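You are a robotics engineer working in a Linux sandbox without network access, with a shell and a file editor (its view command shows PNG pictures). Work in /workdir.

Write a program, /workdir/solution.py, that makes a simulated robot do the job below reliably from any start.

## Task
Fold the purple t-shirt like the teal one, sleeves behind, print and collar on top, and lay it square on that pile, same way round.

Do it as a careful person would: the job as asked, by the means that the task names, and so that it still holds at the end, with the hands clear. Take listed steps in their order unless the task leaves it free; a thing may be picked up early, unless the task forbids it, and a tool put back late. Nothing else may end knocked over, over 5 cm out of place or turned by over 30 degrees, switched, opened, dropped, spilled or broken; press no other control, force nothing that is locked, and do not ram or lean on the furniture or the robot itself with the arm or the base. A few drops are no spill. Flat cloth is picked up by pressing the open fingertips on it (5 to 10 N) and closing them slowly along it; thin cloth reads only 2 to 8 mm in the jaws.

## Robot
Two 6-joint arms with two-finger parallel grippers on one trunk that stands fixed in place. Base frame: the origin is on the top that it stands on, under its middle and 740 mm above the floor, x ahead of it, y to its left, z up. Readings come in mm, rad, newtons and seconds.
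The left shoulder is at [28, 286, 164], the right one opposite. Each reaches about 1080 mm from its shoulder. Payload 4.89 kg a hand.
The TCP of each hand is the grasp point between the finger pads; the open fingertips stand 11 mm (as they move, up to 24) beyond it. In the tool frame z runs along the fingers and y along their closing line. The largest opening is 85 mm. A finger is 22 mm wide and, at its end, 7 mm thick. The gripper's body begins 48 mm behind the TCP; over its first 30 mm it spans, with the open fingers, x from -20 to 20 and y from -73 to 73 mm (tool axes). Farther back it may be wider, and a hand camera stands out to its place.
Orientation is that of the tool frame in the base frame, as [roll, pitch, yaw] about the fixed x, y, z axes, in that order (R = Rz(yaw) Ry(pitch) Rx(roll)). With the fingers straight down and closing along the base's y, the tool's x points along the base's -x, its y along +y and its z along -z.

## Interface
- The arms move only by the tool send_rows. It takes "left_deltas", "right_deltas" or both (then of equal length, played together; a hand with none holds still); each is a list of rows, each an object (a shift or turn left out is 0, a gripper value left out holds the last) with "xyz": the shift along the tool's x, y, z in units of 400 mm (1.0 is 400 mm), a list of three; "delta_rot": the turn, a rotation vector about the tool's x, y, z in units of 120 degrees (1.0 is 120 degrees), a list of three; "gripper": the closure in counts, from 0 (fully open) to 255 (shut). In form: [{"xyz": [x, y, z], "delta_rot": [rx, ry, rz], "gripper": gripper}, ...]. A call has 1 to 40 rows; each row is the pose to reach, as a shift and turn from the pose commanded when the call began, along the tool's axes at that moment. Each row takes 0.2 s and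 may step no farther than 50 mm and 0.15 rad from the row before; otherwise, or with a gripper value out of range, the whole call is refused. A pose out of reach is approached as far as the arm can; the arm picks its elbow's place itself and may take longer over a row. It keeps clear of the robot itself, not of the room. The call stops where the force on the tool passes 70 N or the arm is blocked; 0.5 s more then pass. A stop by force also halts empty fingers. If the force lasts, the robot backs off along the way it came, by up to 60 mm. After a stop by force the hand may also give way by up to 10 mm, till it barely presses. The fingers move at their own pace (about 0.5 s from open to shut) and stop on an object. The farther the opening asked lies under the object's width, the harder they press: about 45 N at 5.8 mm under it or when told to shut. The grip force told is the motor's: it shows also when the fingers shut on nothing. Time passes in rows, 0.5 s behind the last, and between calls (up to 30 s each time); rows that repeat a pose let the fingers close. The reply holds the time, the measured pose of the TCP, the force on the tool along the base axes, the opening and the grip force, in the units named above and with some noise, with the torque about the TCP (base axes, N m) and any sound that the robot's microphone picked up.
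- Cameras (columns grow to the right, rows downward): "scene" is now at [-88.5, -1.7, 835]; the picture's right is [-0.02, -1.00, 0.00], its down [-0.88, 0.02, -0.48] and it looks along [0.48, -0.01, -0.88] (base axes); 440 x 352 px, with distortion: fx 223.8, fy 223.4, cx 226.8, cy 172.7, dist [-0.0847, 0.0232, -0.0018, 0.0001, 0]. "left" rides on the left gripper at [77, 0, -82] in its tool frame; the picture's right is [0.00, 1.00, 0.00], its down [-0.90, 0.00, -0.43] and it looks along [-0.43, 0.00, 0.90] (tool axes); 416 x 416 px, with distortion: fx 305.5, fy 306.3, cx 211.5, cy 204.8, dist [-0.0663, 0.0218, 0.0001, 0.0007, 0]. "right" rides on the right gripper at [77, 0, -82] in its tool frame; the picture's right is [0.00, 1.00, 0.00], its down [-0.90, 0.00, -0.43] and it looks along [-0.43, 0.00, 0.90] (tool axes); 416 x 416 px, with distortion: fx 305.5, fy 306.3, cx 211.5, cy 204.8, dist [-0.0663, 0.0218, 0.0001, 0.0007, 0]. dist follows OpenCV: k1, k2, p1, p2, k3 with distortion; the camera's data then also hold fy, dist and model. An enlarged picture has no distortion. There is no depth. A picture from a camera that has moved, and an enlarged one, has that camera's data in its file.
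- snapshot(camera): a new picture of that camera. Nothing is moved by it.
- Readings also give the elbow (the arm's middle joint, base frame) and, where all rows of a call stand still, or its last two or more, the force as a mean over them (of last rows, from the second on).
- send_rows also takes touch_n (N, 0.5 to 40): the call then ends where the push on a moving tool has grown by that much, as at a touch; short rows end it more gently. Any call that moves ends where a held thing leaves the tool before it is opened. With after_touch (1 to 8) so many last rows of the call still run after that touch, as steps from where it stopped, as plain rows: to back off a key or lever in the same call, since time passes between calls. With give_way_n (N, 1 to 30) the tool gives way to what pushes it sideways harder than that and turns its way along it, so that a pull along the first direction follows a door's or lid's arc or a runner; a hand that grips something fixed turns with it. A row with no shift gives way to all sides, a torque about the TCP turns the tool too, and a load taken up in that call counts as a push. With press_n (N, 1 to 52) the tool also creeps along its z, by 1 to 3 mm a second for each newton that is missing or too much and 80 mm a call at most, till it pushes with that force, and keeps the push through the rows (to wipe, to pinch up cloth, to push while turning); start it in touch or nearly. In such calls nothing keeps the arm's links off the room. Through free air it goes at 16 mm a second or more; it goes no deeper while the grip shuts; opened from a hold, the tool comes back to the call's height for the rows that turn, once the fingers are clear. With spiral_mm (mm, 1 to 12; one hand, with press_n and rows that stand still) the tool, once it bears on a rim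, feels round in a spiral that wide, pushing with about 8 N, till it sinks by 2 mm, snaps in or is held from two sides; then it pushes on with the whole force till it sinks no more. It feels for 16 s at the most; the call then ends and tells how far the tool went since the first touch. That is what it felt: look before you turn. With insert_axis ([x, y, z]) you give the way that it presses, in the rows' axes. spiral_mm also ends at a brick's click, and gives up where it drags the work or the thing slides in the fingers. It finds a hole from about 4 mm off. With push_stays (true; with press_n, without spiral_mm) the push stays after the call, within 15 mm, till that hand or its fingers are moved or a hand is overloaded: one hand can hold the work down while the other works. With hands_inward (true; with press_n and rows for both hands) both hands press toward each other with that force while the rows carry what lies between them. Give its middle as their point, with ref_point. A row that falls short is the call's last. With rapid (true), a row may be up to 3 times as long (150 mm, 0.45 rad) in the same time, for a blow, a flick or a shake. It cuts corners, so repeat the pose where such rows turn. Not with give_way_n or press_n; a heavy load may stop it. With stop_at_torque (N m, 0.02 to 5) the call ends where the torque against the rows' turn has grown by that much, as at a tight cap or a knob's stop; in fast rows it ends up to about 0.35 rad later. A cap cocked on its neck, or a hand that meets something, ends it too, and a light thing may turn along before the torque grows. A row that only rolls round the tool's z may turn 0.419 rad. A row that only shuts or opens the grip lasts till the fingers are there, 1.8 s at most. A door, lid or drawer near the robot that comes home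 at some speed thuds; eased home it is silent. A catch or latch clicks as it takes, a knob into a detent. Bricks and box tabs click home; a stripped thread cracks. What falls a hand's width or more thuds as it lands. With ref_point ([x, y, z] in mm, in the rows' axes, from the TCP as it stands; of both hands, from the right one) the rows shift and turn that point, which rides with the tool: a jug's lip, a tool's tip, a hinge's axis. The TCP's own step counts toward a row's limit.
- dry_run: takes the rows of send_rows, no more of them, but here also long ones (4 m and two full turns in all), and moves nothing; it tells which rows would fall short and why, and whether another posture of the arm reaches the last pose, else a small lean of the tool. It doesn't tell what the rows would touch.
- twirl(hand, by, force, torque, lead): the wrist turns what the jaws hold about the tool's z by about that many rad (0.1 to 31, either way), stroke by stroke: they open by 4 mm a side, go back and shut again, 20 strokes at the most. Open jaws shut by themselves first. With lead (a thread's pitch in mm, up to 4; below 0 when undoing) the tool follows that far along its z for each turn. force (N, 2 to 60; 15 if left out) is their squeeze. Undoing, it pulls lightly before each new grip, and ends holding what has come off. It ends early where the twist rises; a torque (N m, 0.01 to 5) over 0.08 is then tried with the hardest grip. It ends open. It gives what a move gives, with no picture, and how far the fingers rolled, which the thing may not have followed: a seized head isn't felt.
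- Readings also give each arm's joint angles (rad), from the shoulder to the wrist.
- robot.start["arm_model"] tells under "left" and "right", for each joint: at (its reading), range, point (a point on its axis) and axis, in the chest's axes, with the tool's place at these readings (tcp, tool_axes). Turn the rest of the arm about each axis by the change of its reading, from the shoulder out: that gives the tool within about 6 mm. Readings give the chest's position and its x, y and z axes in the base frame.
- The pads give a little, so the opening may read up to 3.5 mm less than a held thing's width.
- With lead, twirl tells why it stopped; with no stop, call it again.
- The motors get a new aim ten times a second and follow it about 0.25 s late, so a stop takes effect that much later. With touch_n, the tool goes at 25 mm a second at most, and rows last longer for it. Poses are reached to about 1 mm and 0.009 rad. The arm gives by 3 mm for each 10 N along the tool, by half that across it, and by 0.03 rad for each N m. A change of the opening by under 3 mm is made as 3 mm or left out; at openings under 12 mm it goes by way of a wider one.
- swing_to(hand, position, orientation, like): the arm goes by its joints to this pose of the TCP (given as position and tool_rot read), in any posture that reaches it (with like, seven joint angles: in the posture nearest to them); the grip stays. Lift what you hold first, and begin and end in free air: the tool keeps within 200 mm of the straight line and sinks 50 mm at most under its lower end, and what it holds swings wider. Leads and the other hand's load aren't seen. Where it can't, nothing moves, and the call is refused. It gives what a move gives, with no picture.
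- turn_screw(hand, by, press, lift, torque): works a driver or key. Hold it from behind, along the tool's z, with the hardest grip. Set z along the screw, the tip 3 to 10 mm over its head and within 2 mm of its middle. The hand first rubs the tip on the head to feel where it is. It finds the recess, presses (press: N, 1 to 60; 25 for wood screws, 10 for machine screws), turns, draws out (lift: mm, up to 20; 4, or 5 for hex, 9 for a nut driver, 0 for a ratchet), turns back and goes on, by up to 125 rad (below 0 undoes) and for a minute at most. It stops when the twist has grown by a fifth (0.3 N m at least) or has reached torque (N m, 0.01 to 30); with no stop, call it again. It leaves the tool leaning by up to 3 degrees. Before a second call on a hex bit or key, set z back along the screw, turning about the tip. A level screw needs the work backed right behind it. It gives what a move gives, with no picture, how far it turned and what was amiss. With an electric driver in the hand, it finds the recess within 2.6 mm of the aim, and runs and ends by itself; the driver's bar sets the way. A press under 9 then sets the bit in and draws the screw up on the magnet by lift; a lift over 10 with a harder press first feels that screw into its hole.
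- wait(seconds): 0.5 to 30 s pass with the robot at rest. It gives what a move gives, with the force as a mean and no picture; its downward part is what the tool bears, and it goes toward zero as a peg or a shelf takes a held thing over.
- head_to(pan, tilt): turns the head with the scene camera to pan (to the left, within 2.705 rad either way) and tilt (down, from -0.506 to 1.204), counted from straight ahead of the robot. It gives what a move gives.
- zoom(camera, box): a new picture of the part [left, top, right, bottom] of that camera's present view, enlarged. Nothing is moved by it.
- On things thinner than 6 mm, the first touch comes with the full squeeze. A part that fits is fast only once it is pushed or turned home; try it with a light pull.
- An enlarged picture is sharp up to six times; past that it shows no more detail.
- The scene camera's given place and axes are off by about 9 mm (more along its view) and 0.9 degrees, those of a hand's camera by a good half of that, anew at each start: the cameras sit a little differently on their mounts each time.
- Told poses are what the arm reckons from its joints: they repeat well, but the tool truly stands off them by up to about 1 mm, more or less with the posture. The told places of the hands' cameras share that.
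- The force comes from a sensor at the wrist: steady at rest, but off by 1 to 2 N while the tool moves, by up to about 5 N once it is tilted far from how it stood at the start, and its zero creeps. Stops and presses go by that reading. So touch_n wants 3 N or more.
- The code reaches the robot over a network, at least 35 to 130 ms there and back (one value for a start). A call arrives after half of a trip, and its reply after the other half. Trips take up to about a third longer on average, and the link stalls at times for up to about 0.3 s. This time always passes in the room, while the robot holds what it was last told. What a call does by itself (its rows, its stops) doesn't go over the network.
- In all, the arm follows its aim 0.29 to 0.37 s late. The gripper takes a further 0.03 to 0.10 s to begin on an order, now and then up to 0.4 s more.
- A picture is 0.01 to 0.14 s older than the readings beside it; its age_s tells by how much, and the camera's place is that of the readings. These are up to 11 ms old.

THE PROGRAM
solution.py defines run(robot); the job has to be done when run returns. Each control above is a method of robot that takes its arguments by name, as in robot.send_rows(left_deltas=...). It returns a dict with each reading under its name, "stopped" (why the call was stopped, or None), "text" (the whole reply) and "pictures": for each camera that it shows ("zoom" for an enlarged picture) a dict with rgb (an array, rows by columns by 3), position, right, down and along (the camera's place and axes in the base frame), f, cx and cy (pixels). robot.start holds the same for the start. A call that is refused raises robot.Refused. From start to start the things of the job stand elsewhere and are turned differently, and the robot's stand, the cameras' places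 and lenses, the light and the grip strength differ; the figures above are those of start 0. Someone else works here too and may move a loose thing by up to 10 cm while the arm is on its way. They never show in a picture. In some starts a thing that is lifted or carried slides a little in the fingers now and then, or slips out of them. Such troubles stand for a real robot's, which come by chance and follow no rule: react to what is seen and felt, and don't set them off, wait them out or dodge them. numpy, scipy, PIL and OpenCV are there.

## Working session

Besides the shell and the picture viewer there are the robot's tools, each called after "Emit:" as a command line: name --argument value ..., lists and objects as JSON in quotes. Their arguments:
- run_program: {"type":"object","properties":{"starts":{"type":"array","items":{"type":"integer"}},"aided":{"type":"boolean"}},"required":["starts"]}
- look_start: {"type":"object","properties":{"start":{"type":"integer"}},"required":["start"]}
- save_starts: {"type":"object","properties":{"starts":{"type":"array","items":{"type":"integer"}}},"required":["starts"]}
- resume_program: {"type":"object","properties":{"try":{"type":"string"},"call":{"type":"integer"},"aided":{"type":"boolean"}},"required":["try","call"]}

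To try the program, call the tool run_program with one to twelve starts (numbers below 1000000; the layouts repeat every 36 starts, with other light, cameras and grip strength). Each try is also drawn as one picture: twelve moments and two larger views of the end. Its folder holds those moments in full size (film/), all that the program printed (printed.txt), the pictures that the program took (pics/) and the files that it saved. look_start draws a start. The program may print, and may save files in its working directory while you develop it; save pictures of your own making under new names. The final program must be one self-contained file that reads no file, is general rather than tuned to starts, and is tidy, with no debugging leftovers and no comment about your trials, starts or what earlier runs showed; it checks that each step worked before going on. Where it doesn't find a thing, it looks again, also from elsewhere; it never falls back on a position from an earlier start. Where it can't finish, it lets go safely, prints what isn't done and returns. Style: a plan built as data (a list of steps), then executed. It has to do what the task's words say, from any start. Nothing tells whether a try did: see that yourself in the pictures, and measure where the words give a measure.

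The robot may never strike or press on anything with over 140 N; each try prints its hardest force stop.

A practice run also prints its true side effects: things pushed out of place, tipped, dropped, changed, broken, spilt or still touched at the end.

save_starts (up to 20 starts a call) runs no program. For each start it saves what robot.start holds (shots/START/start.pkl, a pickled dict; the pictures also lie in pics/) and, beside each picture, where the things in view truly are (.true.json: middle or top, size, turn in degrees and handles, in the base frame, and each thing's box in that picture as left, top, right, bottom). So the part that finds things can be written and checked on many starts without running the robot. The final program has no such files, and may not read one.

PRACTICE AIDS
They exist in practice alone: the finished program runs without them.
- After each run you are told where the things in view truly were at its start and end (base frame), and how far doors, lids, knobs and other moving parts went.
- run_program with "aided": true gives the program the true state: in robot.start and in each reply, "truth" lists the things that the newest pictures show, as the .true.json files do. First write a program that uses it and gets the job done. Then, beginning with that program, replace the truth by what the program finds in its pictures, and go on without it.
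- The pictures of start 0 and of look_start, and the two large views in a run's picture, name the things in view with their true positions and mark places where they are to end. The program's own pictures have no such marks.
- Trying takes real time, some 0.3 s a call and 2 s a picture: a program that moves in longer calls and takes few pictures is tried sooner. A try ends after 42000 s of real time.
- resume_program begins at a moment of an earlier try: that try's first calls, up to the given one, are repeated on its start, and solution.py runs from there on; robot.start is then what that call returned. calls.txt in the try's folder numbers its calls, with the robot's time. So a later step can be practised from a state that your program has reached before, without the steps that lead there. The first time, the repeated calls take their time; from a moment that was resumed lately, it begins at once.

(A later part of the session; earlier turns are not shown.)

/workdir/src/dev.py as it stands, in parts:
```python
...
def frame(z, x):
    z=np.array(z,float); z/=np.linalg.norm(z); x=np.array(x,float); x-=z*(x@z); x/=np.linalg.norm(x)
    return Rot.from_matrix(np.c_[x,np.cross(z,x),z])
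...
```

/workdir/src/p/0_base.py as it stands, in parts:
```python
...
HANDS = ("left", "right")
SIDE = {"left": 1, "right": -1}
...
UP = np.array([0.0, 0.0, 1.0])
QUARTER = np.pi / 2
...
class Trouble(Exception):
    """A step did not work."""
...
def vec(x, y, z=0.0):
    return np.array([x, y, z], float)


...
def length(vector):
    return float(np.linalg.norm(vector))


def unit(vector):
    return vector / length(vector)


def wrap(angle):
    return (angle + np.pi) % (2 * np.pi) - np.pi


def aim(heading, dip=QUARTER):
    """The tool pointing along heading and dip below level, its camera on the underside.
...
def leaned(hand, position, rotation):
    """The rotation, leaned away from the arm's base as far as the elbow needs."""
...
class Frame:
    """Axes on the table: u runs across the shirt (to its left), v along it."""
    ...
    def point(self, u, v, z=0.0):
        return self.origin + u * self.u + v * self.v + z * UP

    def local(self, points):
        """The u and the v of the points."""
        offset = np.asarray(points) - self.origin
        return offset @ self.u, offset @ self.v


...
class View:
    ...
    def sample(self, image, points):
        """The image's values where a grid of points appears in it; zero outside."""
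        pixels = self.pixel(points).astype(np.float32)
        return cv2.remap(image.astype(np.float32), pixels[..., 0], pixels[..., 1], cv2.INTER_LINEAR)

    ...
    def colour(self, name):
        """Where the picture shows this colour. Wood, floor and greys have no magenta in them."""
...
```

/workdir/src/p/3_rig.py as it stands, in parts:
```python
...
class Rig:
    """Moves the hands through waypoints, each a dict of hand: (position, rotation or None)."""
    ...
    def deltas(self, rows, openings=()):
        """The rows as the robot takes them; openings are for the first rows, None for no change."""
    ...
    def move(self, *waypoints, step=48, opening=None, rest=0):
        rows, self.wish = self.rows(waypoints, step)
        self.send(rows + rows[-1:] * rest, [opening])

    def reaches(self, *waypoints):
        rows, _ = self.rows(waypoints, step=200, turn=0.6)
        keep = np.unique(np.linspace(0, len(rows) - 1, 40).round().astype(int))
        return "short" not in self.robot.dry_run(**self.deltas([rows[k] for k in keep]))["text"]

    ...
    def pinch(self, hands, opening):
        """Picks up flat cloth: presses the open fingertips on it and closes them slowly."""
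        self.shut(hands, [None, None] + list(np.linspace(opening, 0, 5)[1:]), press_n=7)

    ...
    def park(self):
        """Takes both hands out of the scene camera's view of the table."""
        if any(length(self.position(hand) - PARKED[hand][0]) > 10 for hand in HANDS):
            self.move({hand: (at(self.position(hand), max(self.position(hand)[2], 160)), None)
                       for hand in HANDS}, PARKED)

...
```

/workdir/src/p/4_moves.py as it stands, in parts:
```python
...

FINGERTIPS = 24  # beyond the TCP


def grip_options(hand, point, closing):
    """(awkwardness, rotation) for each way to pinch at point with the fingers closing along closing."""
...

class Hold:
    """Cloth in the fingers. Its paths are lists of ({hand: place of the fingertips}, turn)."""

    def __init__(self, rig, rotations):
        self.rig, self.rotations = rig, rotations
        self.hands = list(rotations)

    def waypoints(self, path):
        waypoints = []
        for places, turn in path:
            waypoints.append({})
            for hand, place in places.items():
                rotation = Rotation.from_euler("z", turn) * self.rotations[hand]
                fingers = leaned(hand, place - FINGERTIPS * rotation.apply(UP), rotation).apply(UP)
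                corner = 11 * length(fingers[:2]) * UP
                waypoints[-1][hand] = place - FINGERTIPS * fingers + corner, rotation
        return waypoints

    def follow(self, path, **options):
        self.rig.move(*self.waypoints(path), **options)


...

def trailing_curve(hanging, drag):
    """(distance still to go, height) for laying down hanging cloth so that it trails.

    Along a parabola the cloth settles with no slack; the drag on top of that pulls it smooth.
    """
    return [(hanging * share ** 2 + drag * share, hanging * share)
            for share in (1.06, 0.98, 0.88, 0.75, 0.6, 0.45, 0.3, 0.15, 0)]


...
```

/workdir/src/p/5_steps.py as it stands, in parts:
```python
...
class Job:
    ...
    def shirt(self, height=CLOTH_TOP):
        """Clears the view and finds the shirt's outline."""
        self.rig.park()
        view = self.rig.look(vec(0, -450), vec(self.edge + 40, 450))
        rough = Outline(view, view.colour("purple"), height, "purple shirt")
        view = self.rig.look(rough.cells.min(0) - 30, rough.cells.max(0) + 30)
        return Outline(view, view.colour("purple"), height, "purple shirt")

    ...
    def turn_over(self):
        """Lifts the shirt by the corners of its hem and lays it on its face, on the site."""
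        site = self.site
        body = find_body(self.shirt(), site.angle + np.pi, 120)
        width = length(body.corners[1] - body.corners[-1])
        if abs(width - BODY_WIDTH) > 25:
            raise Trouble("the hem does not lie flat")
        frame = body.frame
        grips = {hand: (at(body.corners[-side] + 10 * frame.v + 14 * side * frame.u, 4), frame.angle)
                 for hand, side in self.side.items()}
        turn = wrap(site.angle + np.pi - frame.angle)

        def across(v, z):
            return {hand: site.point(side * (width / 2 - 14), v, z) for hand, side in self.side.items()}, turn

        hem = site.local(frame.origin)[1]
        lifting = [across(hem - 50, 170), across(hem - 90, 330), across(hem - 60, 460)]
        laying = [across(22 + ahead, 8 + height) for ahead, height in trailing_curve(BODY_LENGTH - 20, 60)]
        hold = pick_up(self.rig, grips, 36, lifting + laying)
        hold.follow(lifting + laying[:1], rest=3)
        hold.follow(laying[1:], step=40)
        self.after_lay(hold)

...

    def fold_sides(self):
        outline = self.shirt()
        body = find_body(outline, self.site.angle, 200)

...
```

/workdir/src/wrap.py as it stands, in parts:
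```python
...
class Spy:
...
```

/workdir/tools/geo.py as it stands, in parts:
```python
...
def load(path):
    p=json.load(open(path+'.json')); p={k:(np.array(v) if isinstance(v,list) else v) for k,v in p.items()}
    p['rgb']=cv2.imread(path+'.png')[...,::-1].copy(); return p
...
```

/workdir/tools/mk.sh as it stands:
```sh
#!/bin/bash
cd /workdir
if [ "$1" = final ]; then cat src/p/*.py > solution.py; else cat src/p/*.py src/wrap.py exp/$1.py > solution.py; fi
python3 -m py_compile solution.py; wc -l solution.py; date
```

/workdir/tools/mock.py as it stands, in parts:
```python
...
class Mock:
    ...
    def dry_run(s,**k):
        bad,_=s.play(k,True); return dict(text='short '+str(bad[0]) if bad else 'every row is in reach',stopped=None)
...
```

View /workdir/view/a.png

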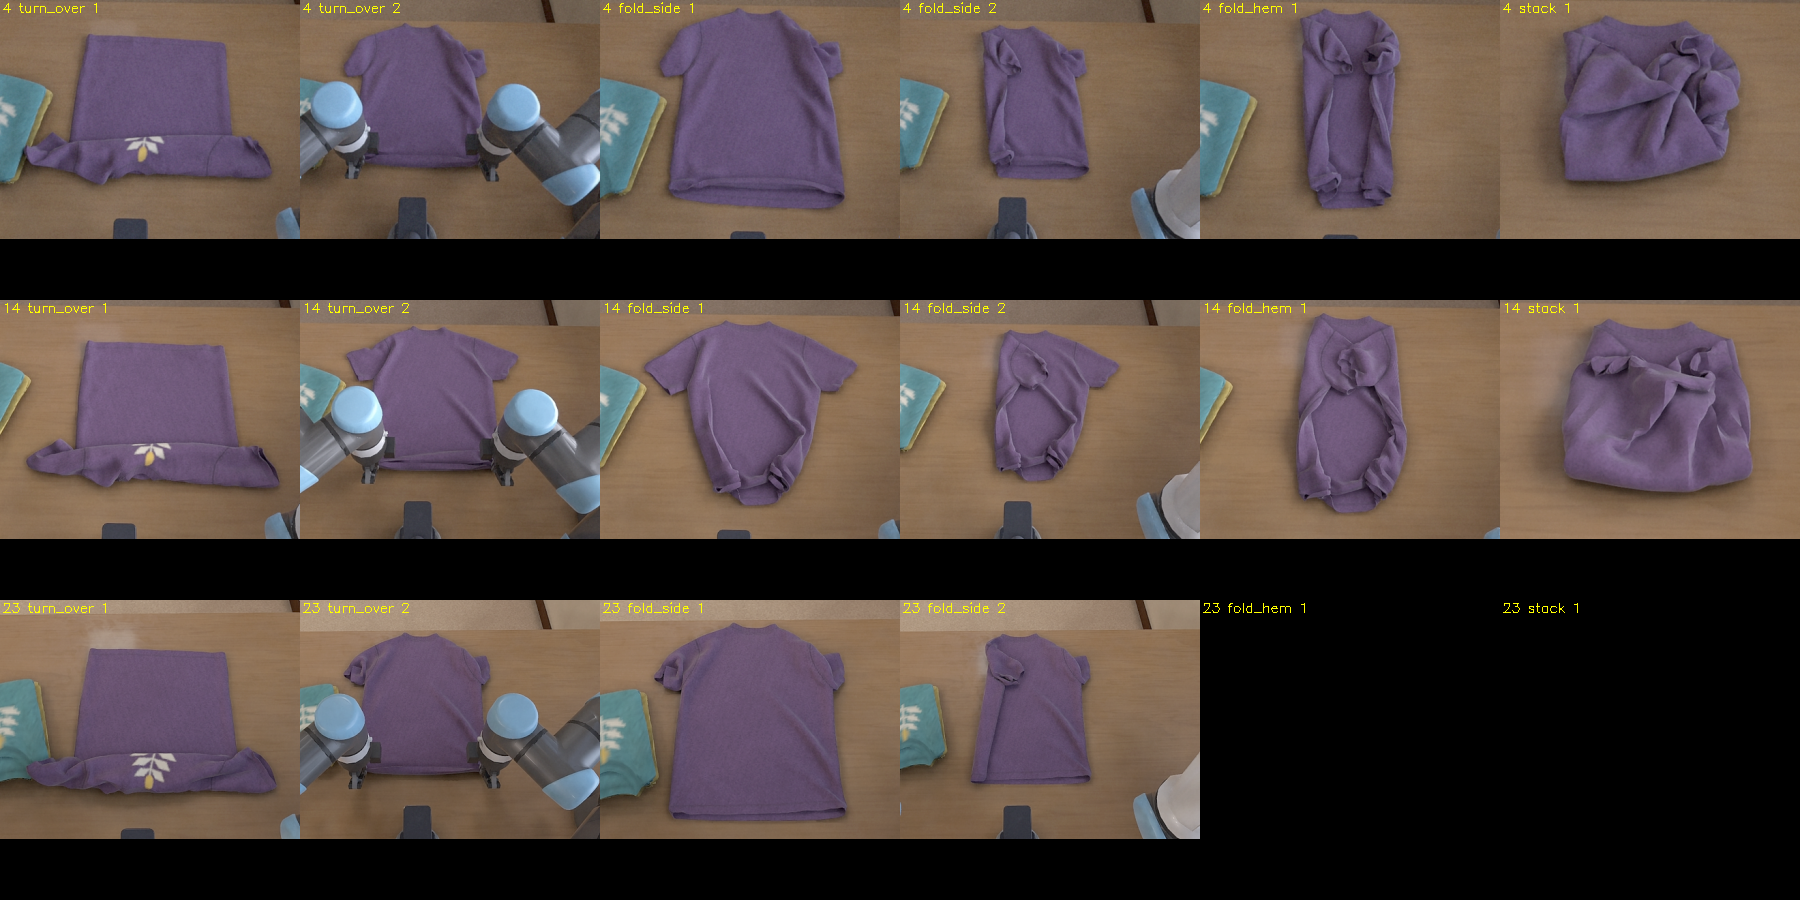

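```bash
cd /workdir && cat > tools/ortho.py <<'E'
import pickle,sys,numpy as np,cv2,glob,importlib.util
def program():
    ns={}
    exec(''.join(open(f).read() for f in sorted(glob.glob('/workdir/src/p/*.py'))),ns); return ns
P=program()
def kept(run): return pickle.load(open(f'/workdir/runs/{run}/kept.pkl','rb'))
def view(k): return P['View'](k['pic'],k['err'] if k['cam'] in('zscene','scene') and k['err'] is not None else np.zeros(6))
def ortho(k,frame,z,half=(170,170),cell=1.0,gamma=0.7):
    us=np.arange(half[0],-half[0],-cell); vs=np.arange(half[1],-half[1],-cell)
    pts=frame.origin+vs[:,None,None]*frame.v+us[None,:,None]*frame.u+z*np.array([0,0,1.])
    im=view(k).sample(k['pic']['rgb'],pts)
    return (255*(im.clip(0,255)/255)**gamma).astype(np.uint8).copy()
E
python3 - <<'E'
import sys; sys.path.insert(0,'/workdir/tools')
from ortho import *
I=[]
for n in (20,22):
    K=kept(f'012_start{n}')
    for name,t in K[-1]['things'].items():
        if 'shirt' in name: print(n,{a:b for a,b in t.items() if a not in('box',)})
    T=[t for name,t in K[2]['things'].items() if 'teal' in name][0]
    print(T)
    s=[k for k in K if k['tag']=='survey'][-1]
    pile=P['find_pile'](view(s)); print(pile.frame.origin,pile.frame.angle,pile.width,pile.length)
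    for k,z in ((s,36),(K[-1],50)):
        im=ortho(k,pile.frame,z,cell=0.75)
        c=im.shape[0]/2
        cv2.rectangle(im,(int(c-94.5/.75),int(c-114.5/.75)),(int(c+94.5/.75),int(c+114.5/.75)),(255,255,0),1); I.append(im)
cv2.imwrite('/workdir/view/a.png',np.hstack(I)[...,::-1])
E
```

```text
20 {'name': 'purple t-shirt', 'centre': [409.0, 303.0, 53.0], 'corners': [[500.0, 401.0, 54.0], [304.0, 394.0, 35.0], [324.0, 191.0, 47.0], [496.0, 202.0, 59.0]], 'top_z': 77.0, 'own_corners': [[320.0, 213.0, 37.0], [330.0, 381.0, 44.0], [378.0, 315.0, 49.0], [348.0, 304.0, 56.0]], 'lies_open': 0.31, 'neck': [297.0, 316.0, 21.0]}
20 {'name': 'folded teal t-shirt', 'centre': [421.0, 305.0, 31.0], 'size': [189.0, 229.0, 21.0], 'yaw': 89.0, 'tilt': 0, 'foot_top_z': [21.0, 42.0]}
20 {'name': 'folded yellow t-shirt', 'centre': [423.0, 304.0, 10.0], 'size': [189.0, 229.0, 21.0], 'yaw': 86.0, 'tilt': 0, 'foot_top_z': [-2.0, 22.0]}
{'name': 'folded teal t-shirt', 'centre': [421.0, 305.0, 31.0], 'size': [189.0, 229.0, 21.0], 'yaw': 89.0, 'tilt': 0, 'foot_top_z': [21.0, 42.0]}
[419.25 304.75   0.  ] -3.141592653589793 178.5 220.5
22 {'name': 'purple t-shirt', 'centre': [271.0, 265.0, 56.0], 'corners': [[193.0, 395.0, 17.0], [140.0, 192.0, 29.0], [345.0, 163.0, 58.0], [385.0, 323.0, 52.0]], 'top_z': 80.0, 'own_corners': [[218.0, 260.0, 43.0], [241.0, 357.0, 43.0], [204.0, 268.0, 46.0], [178.0, 245.0, 43.0]], 'lies_open': 0.29, 'neck': [168.0, 302.0, 6.0]}
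22 {'name': 'folded teal t-shirt', 'centre': [285.0, 262.0, 31.0], 'size': [189.0, 229.0, 21.0], 'yaw': 77.0, 'tilt': 0, 'foot_top_z': [21.0, 42.0]}
22 {'name': 'folded yellow t-shirt', 'centre': [287.0, 261.0, 10.0], 'size': [189.0, 229.0, 21.0], 'yaw': 75.0, 'tilt': 0, 'foot_top_z': [-2.0, 22.0]}
{'name': 'folded teal t-shirt', 'centre': [285.0, 262.0, 31.0], 'size': [189.0, 229.0, 21.0], 'yaw': 77.0, 'tilt': 0, 'foot_top_z': [21.0, 42.0]}
[281.4519043  258.50961304   0.        ] 2.9441971562223026 177.68121836167154 217.98308635663386
```

View /workdir/view/a.png

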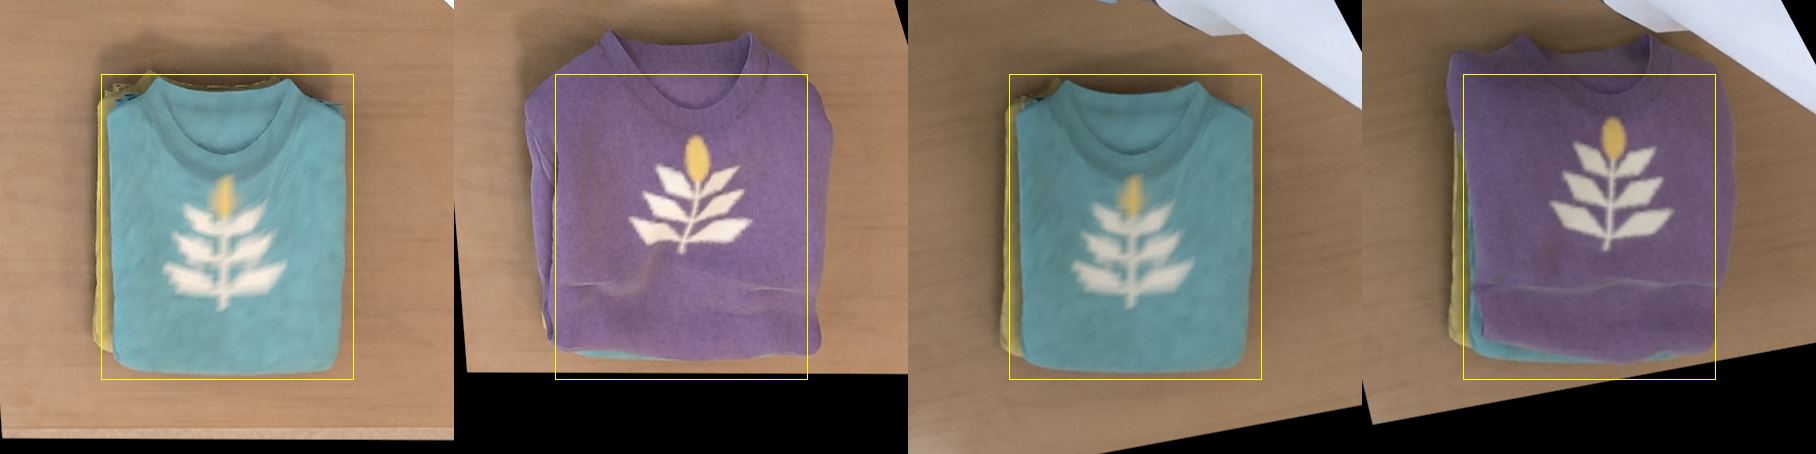

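```bash
cd /workdir && python3 - <<'E'
import sys; sys.path.insert(0,'/workdir/tools')
from ortho import *
I=[]
for n in (4,8,10,20,22,23):
    K=kept(f'012_start{n}')
    k=[k for k in K if k['tag']=='fold_sides'][1]
    V=view(k); o=P['Outline'](V,V.colour('purple'),5,'p'); b=P['find_body'](o,0,200); F=b.frame
    print(n,[np.round(F.local(np.array(c))).tolist()+[c[2]] for c in k['truth']['own_corners']],np.round(F.local(np.array(k['truth']['neck']))),k['truth']['top_z'],F.origin.round())
    im=ortho(k,P['Frame'](F.point(0,320),F.angle),5,half=(270,130),cell=0.7,gamma=0.6)
    im=np.clip((im.astype(float)-im.mean())*1.8+128,0,255).astype(np.uint8)
    for c in k['truth']['own_corners'][2:]:
        u,v=F.local(np.array(c)); cv2.circle(im,(int((270-u)/.7),int((450-v)/.7)),5,(255,255,0),1)
    cv2.putText(im,str(n),(5,20),0,0.7,(255,255,0),2); I.append(im)
cv2.imwrite('/workdir/view/a.png',np.vstack([np.hstack(I[i:i+2]) for i in (0,2,4)])[...,::-1])
E
tail -22 runs/012_start23/log.txt | grep -v '^  ' | cut -c1-160
```

```text
4 [[-158.0, 1.0, 18.0], [144.0, 10.0, 12.0], [149.0, 299.0, 1.0], [-161.0, 331.0, 1.0]] [ -3. 417.] 41.0 [154. -11.   0.]
8 [[-65.0, 5.0, 26.0], [61.0, 13.0, 26.0], [230.0, 299.0, 7.0], [-228.0, 304.0, 10.0]] [ 11. 410.] 32.0 [161. -31.   0.]
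10 [[-160.0, 4.0, 9.0], [140.0, 7.0, 7.0], [201.0, 355.0, 15.0], [-224.0, 330.0, 1.0]] [  2. 421.] 35.0 [151. -39.   0.]
20 [[-154.0, 4.0, 10.0], [155.0, 1.0, 10.0], [227.0, 323.0, 1.0], [-186.0, 352.0, 1.0]] [  7. 424.] 27.0 [154. -61.   0.]
22 [[-165.0, 6.0, 14.0], [145.0, 3.0, 19.0], [236.0, 304.0, 10.0], [-172.0, 305.0, 1.0]] [  8. 393.] 31.0 [172. -79.   0.]
23 [[-155.0, 8.0, 18.0], [148.0, 3.0, 13.0], [217.0, 296.0, 4.0], [-171.0, 343.0, 1.0]] [  2. 424.] 35.0 [149. -13.   0.]
fold_sides send_rows 8  t 97.4 real 877  l[560, 169, 380] w30.5 r[560, -170, 381] w30.5
fold_sides send_rows 12  t 100.6 real 881  l[164, 127, 28] w27.5
fold_sides send_rows 6 P t 103.3 real 888  l[164, 127, 24] w0.0
Traceback (most recent call last):
<run_path>.Trouble: the fingers shut on nothing
```

View /workdir/view/a.png

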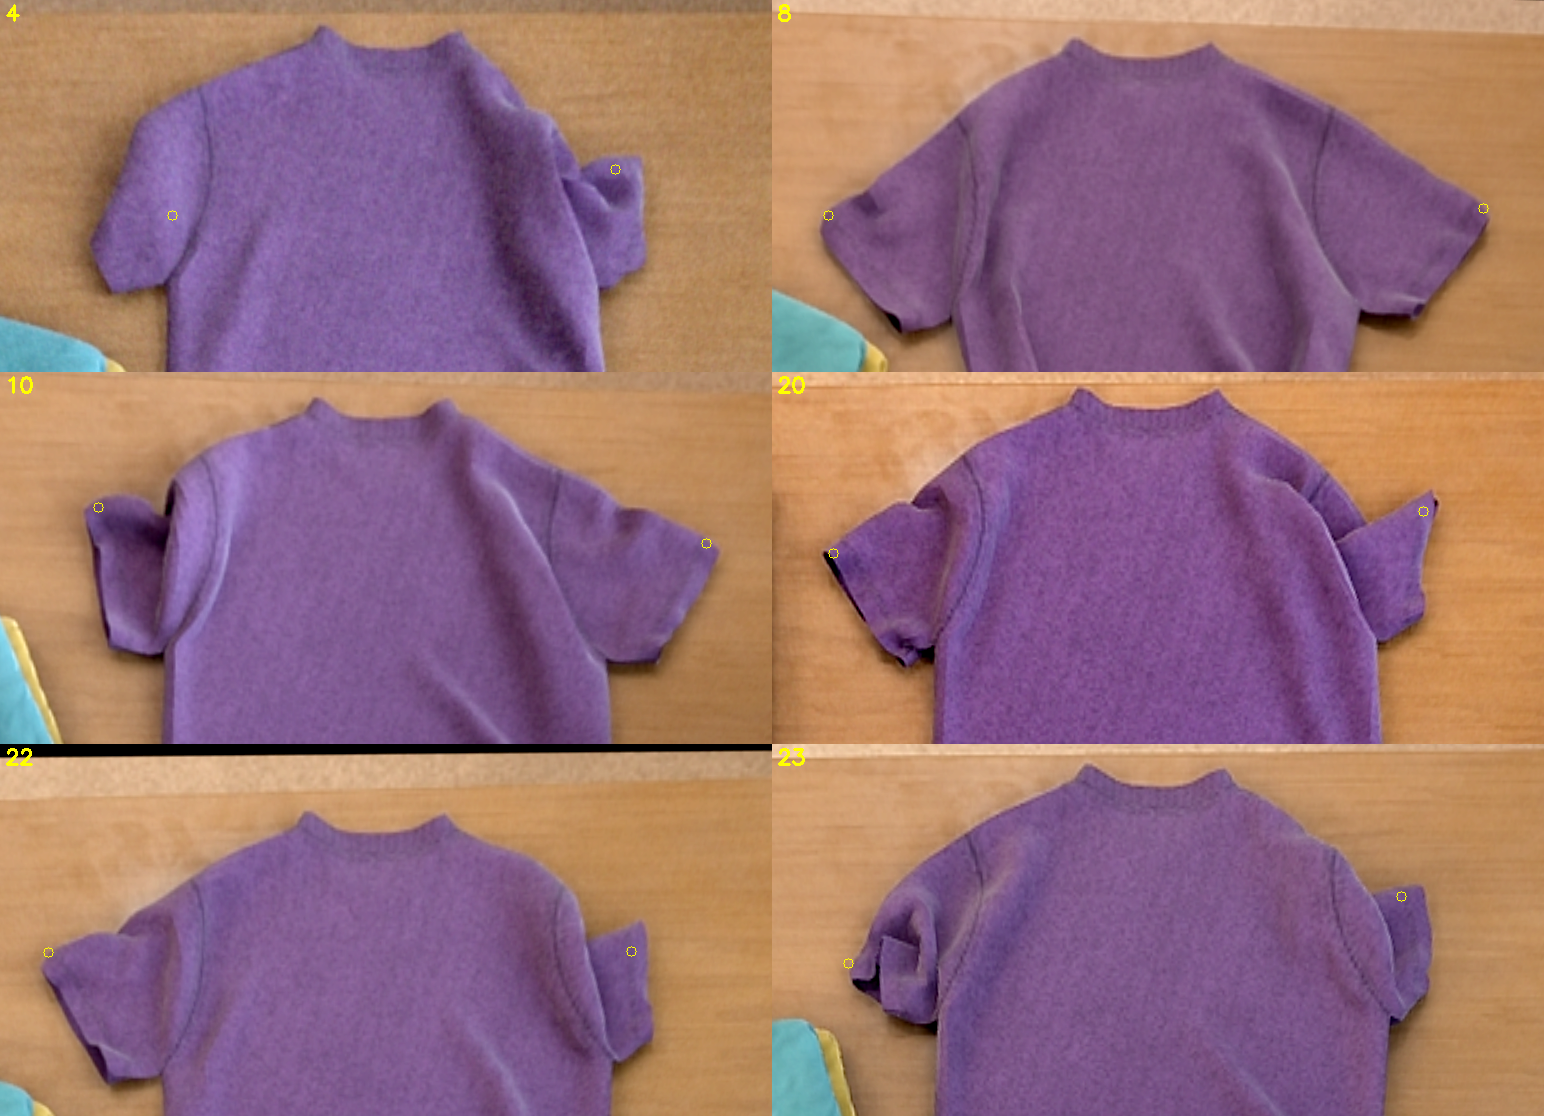

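```bash
cd /workdir && python3 - <<'E'
import sys; sys.path.insert(0,'/workdir/tools')
from ortho import *
np.set_printoptions(linewidth=200)
for n in (20,22,10,4):
    K=kept(f'012_start{n}')
    k=[k for k in K if k['tag']=='fold_sides'][1]
    V=view(k); o=P['Outline'](V,V.colour('purple'),5,'p'); b=P['find_body'](o,0,200); F=b.frame
    for tag,z in (('fold_hem',8),('stack',12)):
        k=[k for k in K if k['tag']==tag][1]; V=view(k); o=P['Outline'](V,V.colour('purple'),z,'p')
        u,v=F.local(o.rim); st=np.arange(30*np.ceil((v.min()+10)/30),v.max()-25,30)
        lo,hi=P['rim_span'](o,F,st); print(n,tag,'v',v.min().round(),v.max().round(),'top',k['truth']['top_z']); print('  ',st.astype(int)); print('  ',hi.round().astype(int)); print('  ',lo.round().astype(int))
    print('  own',[np.round(F.local(np.array(c))).tolist()+[c[2]] for c in k['truth']['own_corners']])
E
cat tools/mock.py | head -80; ls shots/0 shots/0/pics; cat shots/0/pics/*scene*.true.json | head -c 900
```

```text
20 fold_hem v -15.0 430.0 top 37.0
   [  0  30  60  90 120 150 180 210 240 270 300 330 360 390]
   [90 93 96 97 97 97 97 96 97 96 94 98 99 95]
   [-106 -106 -106 -106 -106 -104 -104 -102 -101 -101  -99  -96 -106 -112]
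20 stack v 194.0 416.0 top 42.0
   [210 240 270 300 330 360 390]
   [ 97  96  97 100 102  99  90]
   [-105 -108 -107 -105 -108 -114  -99]
  own [[-56.0, 403.0, 4.0], [51.0, 394.0, 7.0], [7.0, 298.0, 21.0], [1.0, 337.0, 12.0]]
22 fold_hem v -27.0 385.0 top 42.0
   [  0  30  60  90 120 150 180 210 240 270 300 330 360]
   [ 64  72  73  78  82  85  87  88  92  94  95 100 102]
   [-56 -60 -68 -74 -78 -80 -84 -86 -88 -94 -96 -98 -93]
22 stack v 150.0 373.0 top 73.0
   [180 210 240 270 300 330]
   [ 89  90  92  92  98 101]
   [-88 -91 -93 -95 -99 -98]
  own [[-6.0, 308.0, 22.0], [54.0, 266.0, 37.0], [-35.0, 276.0, 13.0], [-34.0, 308.0, 23.0]]
10 fold_hem v -14.0 420.0 top 40.0
   [  0  30  60  90 120 150 180 210 240 270 300 330 360 390]
   [ 79  90  95 100  99  98  97  97  96  95  96  98  98  96]
   [ -64  -68  -64  -71  -77  -85  -89  -90  -93  -94  -98 -100 -104 -104]
10 stack v 172.0 408.0 top 55.0
   [210 240 270 300 330 360]
   [99 99 98 99 99 98]
   [ -90  -93  -95  -96 -102 -103]
  own [[-79.0, 371.0, 22.0], [57.0, 355.0, 18.0], [1.0, 305.0, 13.0], [-3.0, 306.0, 30.0]]
4 fold_hem v -17.0 419.0 top 70.0
   [  0  30  60  90 120 150 180 210 240 270 300 330 360 390]
   [ 54  71  75  80  84  89  90  92  95  96 101  98 104 110]
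   [ -69  -79  -79  -78  -79  -82  -85  -90  -93  -96 -105 -103  -94  -76]
4 stack v 175.0 409.0 top 55.0
   [210 240 270 300 330 360]
   [ 99 105 101 102 101 105]
   [ -87  -91  -99 -108 -108  -93]
  own [[-78.0, 369.0, 15.0], [61.0, 356.0, 26.0], [54.0, 283.0, 18.0], [-64.0, 287.0, 30.0]]
"""Kinematics-only stand-in for the robot with drawn pictures: flags rows that break limits."""
import sys,pickle,json,copy,os,numpy as np,cv2
from scipy.spatial.transform import Rotation as Rot
sys.path.insert(0,'/workdir/tools')
D={}; src=open('/workdir/src/dev.py').read(); os.makedirs('/tmp/mk',exist_ok=True); os.chdir('/tmp/mk'); exec(src,D)
Chain,V,HANDS=D['Chain'],D['V'],D['HANDS']
PILES={0:(256,260,77),1:(305,244,109),2:(125,217,106),3:(292,219,121),4:(259,283,76),5:(287,246,102),6:(216,180,69),7:(222,130,80),8:(283,285,70),9:(240,256,79),10:(286,277,112),11:(265,300,70),12:(207,218,71),13:(205,220,93),14:(314,315,70),15:(200,218,85),16:(303,352,116),17:(319,313,105),18:(269,-278,-121),19:(294,344,73),20:(421,305,89),21:(250,-232,-107),22:(285,262,77),23:(273,276,104),24:(307,328,100),25:(299,276,82),26:(297,379,60),27:(326,311,113),28:(250,330,70),29:(241,245,91),30:(208,208,61),31:(302,304,106),32:(40,216,93),33:(324,418,88),34:(318,381,82),35:(230,201,74)}
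EDGE=[550,562,448,486,634,546,484,460,630,564,610,570,444,462,620,390,508,512,648,504,600,646,605,586,546,600,494,564,484,405,505,540,350,490,564,510]
HALF=[(152,0),(152,270),(200,245),(245,335),(132,395),(52,430)]
class Mock:
    class Refused(Exception): pass
    def __init__(s,n,g):
        s.n=n; s.g=g
        s.start=pickle.load(open(f'/workdir/shots/{n}/start.pkl','rb'))
        s.start['truth']=json.load(open(f'/workdir/shots/{n}/pics/000_scene.true.json'))
        s.C={h:Chain(s.start['arm_model'][h],V(0,0,164)) for h in HANDS}
        s.q={h:s.C[h].at.copy() for h in HANDS}; s.st=copy.deepcopy(s.start); s.t=0; s.w={h:85 for h in HANDS}
        s.pose={h:(np.array(s.st[h+'_position']),Rot.from_euler('xyz',s.st[h+'_tool_rot'])) for h in HANDS}
        t=0.97; s.head=dict(position=V(-90,0,835),right=V(0,-1,0),down=V(-np.sin(t),0,-np.cos(t)),along=V(np.cos(t),0,-np.sin(t)),f=224,cx=220,cy=176,rgb=np.zeros((352,440,3),np.uint8))
    def rep(s,**k):
        for h in HANDS:
            s.st[h+'_position']=list(s.pose[h][0].round(1)); s.st[h+'_tool_rot']=list(s.pose[h][1].as_euler('xyz')); s.st[h+'_width']=max(4.0,s.w[h])
        s.st['clock']=round(s.t,1); s.st['text']=''; s.st['stopped']=None
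        return {**s.st,**k}
    def play(s,k,dry):
        bad=[]; n=0
        for h in HANDS:
            L=k.get(h+'_deltas')
            if not L: continue
            p0,r0=s.pose[h]; pp,rp=p0,r0; n=len(L); assert n<=40; q0=s.q[h]
            for i,row in enumerate(L):
                p=p0+r0.apply(np.array(row['xyz'])*400); r=r0*Rot.from_rotvec(np.array(row['delta_rot'])*np.radians(120))
                if not dry and (np.linalg.norm(p-pp)>50.01 or (rp.inv()*r).magnitude()>0.1501): bad.append(('STEP',h,i))
                q=s.C[h].ik(p,r,q0)
                if q is None: bad.append(('IK',h,i,p.round())); break
                if ((q<s.C[h].lim[:,0]+.02)|(q>s.C[h].lim[:,1]-.02)).any(): bad.append(('LIM',h,i,p.round(),q.round(2)))
                if not dry and np.abs(q-q0).max()>0.6: bad.append(('FAST',h,i,p.round(),(q-q0).round(2)))
                if not dry and 'gripper' in row: assert 0<=row['gripper']<=255; s.w[h]=85*(1-row['gripper']/255)
                q0=q; pp,rp=p,r
            if not dry: s.pose[h]=(p,r); s.q[h]=q0
        return bad,n
    def send_rows(s,**k):
        bad,n=s.play(k,False)
        if bad: print('!!',s.n,s.spy().tag,bad[:2])
        s.t+=0.2*n+0.65
        return s.rep()
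    def dry_run(s,**k):
        bad,_=s.play(k,True); return dict(text='short '+str(bad[0]) if bad else 'every row is in reach',stopped=None)
    def spy(s): return s.g['SPY'][0]
    def draw(s,p):
        g=s.g; v=g['View'](p); im=np.zeros((352,440,3),np.uint8); im[:]=(150,125,105); F=g['Frame']
        def poly(P,c): cv2.fillPoly(im,[(v.pixel(np.array(P))*16).clip(-1e5,1e5).astype(np.int32)],c,cv2.LINE_AA,4)
        def rect(f,u0,u1,v0,v1,z,c): poly([f.point(u0,v0,z),f.point(u1,v0,z),f.point(u1,v1,z),f.point(u0,v1,z)],c)
        rect(F(V(0,0,0),0),-650,650,-150,EDGE[s.n],0,(135,92,60))
        x,y,a=PILES[s.n]; P=F(V(x,y,0),np.radians(a+90)); rect(P,-88,88,-109,109,34,(60,110,110)); rect(P,-30,30,-60,20,42,(190,185,170)); rect(P,-7,7,20,45,42,(180,140,50))
        tag=s.spy().tag; job=s.spy().job; pu=(85,58,100); S=job.site
        if 'turn' in tag: rect(S,-152,152,job.mock_hem-335,job.mock_hem,5,pu) if hasattr(job,'mock_hem') else rect(S,-152,152,50,385,5,pu)
        elif 'side' in tag: poly([S.point(u,w,5) for u,w in HALF+[(-u,w) for u,w in HALF[::-1]]],pu)
        elif 'hem' in tag: rect(S,-92,92,0,430,8,pu)
        elif 'stack' in tag: rect(S,-92,92,205,430,12,pu)
        elif tag in('end','check_pile'): rect(P,-92,92,-112,112,52,pu); rect(P,-30,30,-60,20,62,(190,185,170)); rect(P,-7,7,20,45,62,(180,140,50))
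        else:
            c=[t for t in (s.start['truth']['things'] if isinstance(s.start['truth'],dict) else s.start['truth']) if 'purple' in t['name']][0]['centre']
            rect(F(V(c[0],c[1],0),0),-110,110,-90,90,10,pu)
        for h in HANDS:
            if tag=='calibrate':
                for lo,hi in (((-11,-7,-14),(11,7,24)),((-11,-13,-30),(11,13,6)),((-20,-50,-110),(20,50,-30))):
                    cv2.fillConvexPoly(im,cv2.convexHull(v.pixel(s.pose[h][0]+s.pose[h][1].apply(g['box_corners'](lo,hi))).round().astype(np.int32)),(50,50,50))
        return {**p,'rgb':im}
    def snapshot(s,camera): return s.rep(pictures={camera:s.draw(s.head)})
    def zoom(s,camera,box):
        assert box[2]>box[0] and box[3]>box[1]
        k=min(440/(box[2]-box[0]),352/(box[3]-box[1])); p=dict(s.head)
        p['f']=224*k; p['cx']=220+(220-(box[0]+box[2])/2)*k; p['cy']=176+(176-(box[1]+box[3])/2)*k
        return s.rep(pictures={'zoom':s.draw(p)})
    def __getattr__(s,a): return lambda **k: s.rep()
if __name__=='__main__':
    for n in sys.argv[1:]:
        g={'__name__':'sol'}; exec(open('/workdir/solution.py').read(),g); g['MOCK']=True; g['MOCK_START']=int(n); m=Mock(int(n),g); g['run'](m); print(n,'t',round(m.t))
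shots/0:
pics
start.pkl

shots/0/pics:
000_left.json
000_left.png
000_left.true.json
000_right.json
000_right.png
000_right.true.json
000_scene.json
000_scene.png
000_scene.true.json
{"time_s": 0.0, "things": [{"name": "purple t-shirt", "centre": [348.0, -59.0, 24.0], "corners": [[393.0, 62.0, 12.0], [244.0, -83.0, 11.0], [325.0, -174.0, 1.0], [461.0, -14.0, 27.0]], "top_z": 68.0, "own_corners": [[372.0, -40.0, 1.0], [347.0, -38.0, 1.0], [313.0, -101.0, 1.0], [328.0, 21.0, 7.0]], "lies_open": 0.23, "neck": [373.0, -114.0, 10.0], "box": [208, 145, 265, 195]}, {"name": "folded teal t-shirt", "centre": [256.0, 260.0, 31.0], "size": [189.0, 229.0, 21.0], "yaw": 77.0, "tilt": 0, "foot_top_z": [21.0, 42.0], "box": [126, 165, 184, 222]}, {"name": "folded yellow t-shirt", "centre": [257.0, 259.0, 10.0], "size": [189.0, 229.0, 21.0], "yaw": 75.0, "tilt": 0, "foot_top_z": [-2.0, 22.0], "box": [138, 173, 187, 223]}]}
```

```bash
cd /workdir && python3 - <<'E'
import re
s=open('src/p/4_moves.py').read()
a=s.index('class Hold:'); b=s.index('def trailing_curve')
s=s[:a]+'''def tipped(way, tilt, turn=0.0):
    """A turn about the vertical, then a tilt that puts the wrist ahead of the fingers along way."""
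    return Rotation.from_rotvec(tilt * unit(np.cross(UP, way))) * Rotation.from_euler("z", turn)


class Hold:
    """Cloth in the fingers. Its paths list ({hand: place of the fingertips}, rotation since the pinch)."""

    def __init__(self, rig, rotations):
        self.rig, self.rotations = rig, rotations
        self.hands = list(rotations)

    def waypoints(self, path):
        waypoints = []
        for places, change in path:
            waypoints.append({})
            for hand, place in places.items():
                rotation = change * self.rotations[hand]
                fingers = leaned(hand, place - FINGERTIPS * rotation.apply(UP), rotation).apply(UP)
                corner = 11 * length(fingers[:2]) * UP
                waypoints[-1][hand] = place - FINGERTIPS * fingers + corner, rotation
        return waypoints

    def follow(self, path, **options):
        self.rig.move(*self.waypoints(path), **options)


def pick_up(rig, grips, opening, paths):
    """Pinches at grips, {hand: (point, closing direction)}, in a way that can follow one of the paths.

    The paths come in the order of preference; the hold is returned with the index of its path.
    """
    points = {hand: point for hand, (point, _) in grips.items()}
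    approach = [({hand: point + rise * UP for hand, point in points.items()}, LEVEL) for rise in (90, 0)]
    choices = itertools.product(range(len(paths)), *(grip_options(hand, *grip) for hand, grip in grips.items()))
    for index, *options in sorted(choices, key=lambda choice: 0.8 * choice[0] + sum(o[0] for o in choice[1:]))[:120]:
        hold = Hold(rig, {hand: option[1] for hand, option in zip(grips, options)})
        if rig.reaches(*hold.waypoints(approach + paths[index])):
            hold.follow(approach, opening=opening)
            rig.pinch(hold.hands, opening)
            return hold, index
    raise Trouble("the hands cannot get at the cloth")


def fold_path(starts, ends, tilt, rise=0.7):
    """Carries each hand over in an arc that is a little flatter than the cloth would allow."""
    way = sum(ends.values()) - sum(starts.values())
    path = []
    for share in np.linspace(0, 1, 9)[1:]:
        path.append(({hand: start + (ends[hand] - start) * (1 - np.cos(np.pi * share)) / 2
                      + UP * rise * np.sin(np.pi * share) * length(ends[hand] - start) / 2
                      for hand, start in starts.items()}, tipped(way, tilt * share)))
    return path


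'''+s[b:]
s=s.replace('FINGERTIPS = 24  # beyond the TCP\n','FINGERTIPS = 24  # beyond the TCP\nLEVEL = Rotation.identity()\n')
open('src/p/4_moves.py','w').write(s)
E
cat > exp/g1.py <<'E'

PILES={0:(256,260,77),1:(305,244,109),2:(125,217,106),3:(292,219,121),4:(259,283,76),5:(287,246,102),6:(216,180,69),7:(222,130,80),8:(283,285,70),9:(240,256,79),10:(286,277,112),11:(265,300,70),12:(207,218,71),13:(205,220,93),14:(314,315,70),15:(200,218,85),16:(303,352,116),17:(319,313,105),18:(269,-278,-121),19:(294,344,73),20:(421,305,89),21:(250,-232,-107),22:(285,262,77),23:(273,276,104),24:(307,328,100),25:(299,276,82),26:(297,379,60),27:(326,311,113),28:(250,330,70),29:(241,245,91),30:(208,208,61),31:(302,304,106),32:(40,216,93),33:(324,418,88),34:(318,381,82),35:(230,201,74)}
STARTS={348:0,293:1,370:4,320:5,359:8,410:9,338:10,295:11,430:14,369:20,340:22,366:23}
def run(robot):
    spy=Spy(robot); rig=Rig(robot); rig.park()
    k=list(STARTS).index(int(spy.shirt['centre'][0])); R={}
    for n in (k,k+12,k+24):
        x,y,a=PILES[n]; pile=Frame(vec(x,y),np.radians(a+90)); m=pile.v[0]>0
        frame=Frame(vec(340,0),np.pi if m else 0.); sides={h:SIDE[h]*(-1 if m else 1) for h in HANDS}
        turn=wrap(pile.angle+np.pi-frame.angle)
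        for roll in (0,0.3,0.6,0.9):
          for tl in (-0.4,-0.2,0,0.2,0.4):
            for tr in (-0.4,-0.2,0,0.2,0.4,0.6):
                hold=Hold(rig,{'left':aim(-QUARTER,QUARTER-tl),'right':aim(QUARTER,QUARTER-tr)})
                path=[({h:frame.point(s*66,0,300) for h,s in sides.items()},LEVEL)]
                path+=[({h:pile.point(-s*66,-100+ahead,54+height) for h,s in sides.items()},tipped(-pile.v,roll,turn)) for ahead,height in trailing_curve(200,15)[1:]]
                try:
                    rows,_=rig.rows(hold.waypoints(path),step=200,turn=0.6)
                    t=robot.dry_run(**rig.deltas(rows[:40]))['text']
                except Exception as e: t='short '+repr(e)
                R[n,roll,tl,tr]=t
    pickle.dump(R,open('R.pkl','wb'))
E
tools/mk.sh g1
```

```text
806 solution.py
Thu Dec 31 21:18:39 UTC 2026
```

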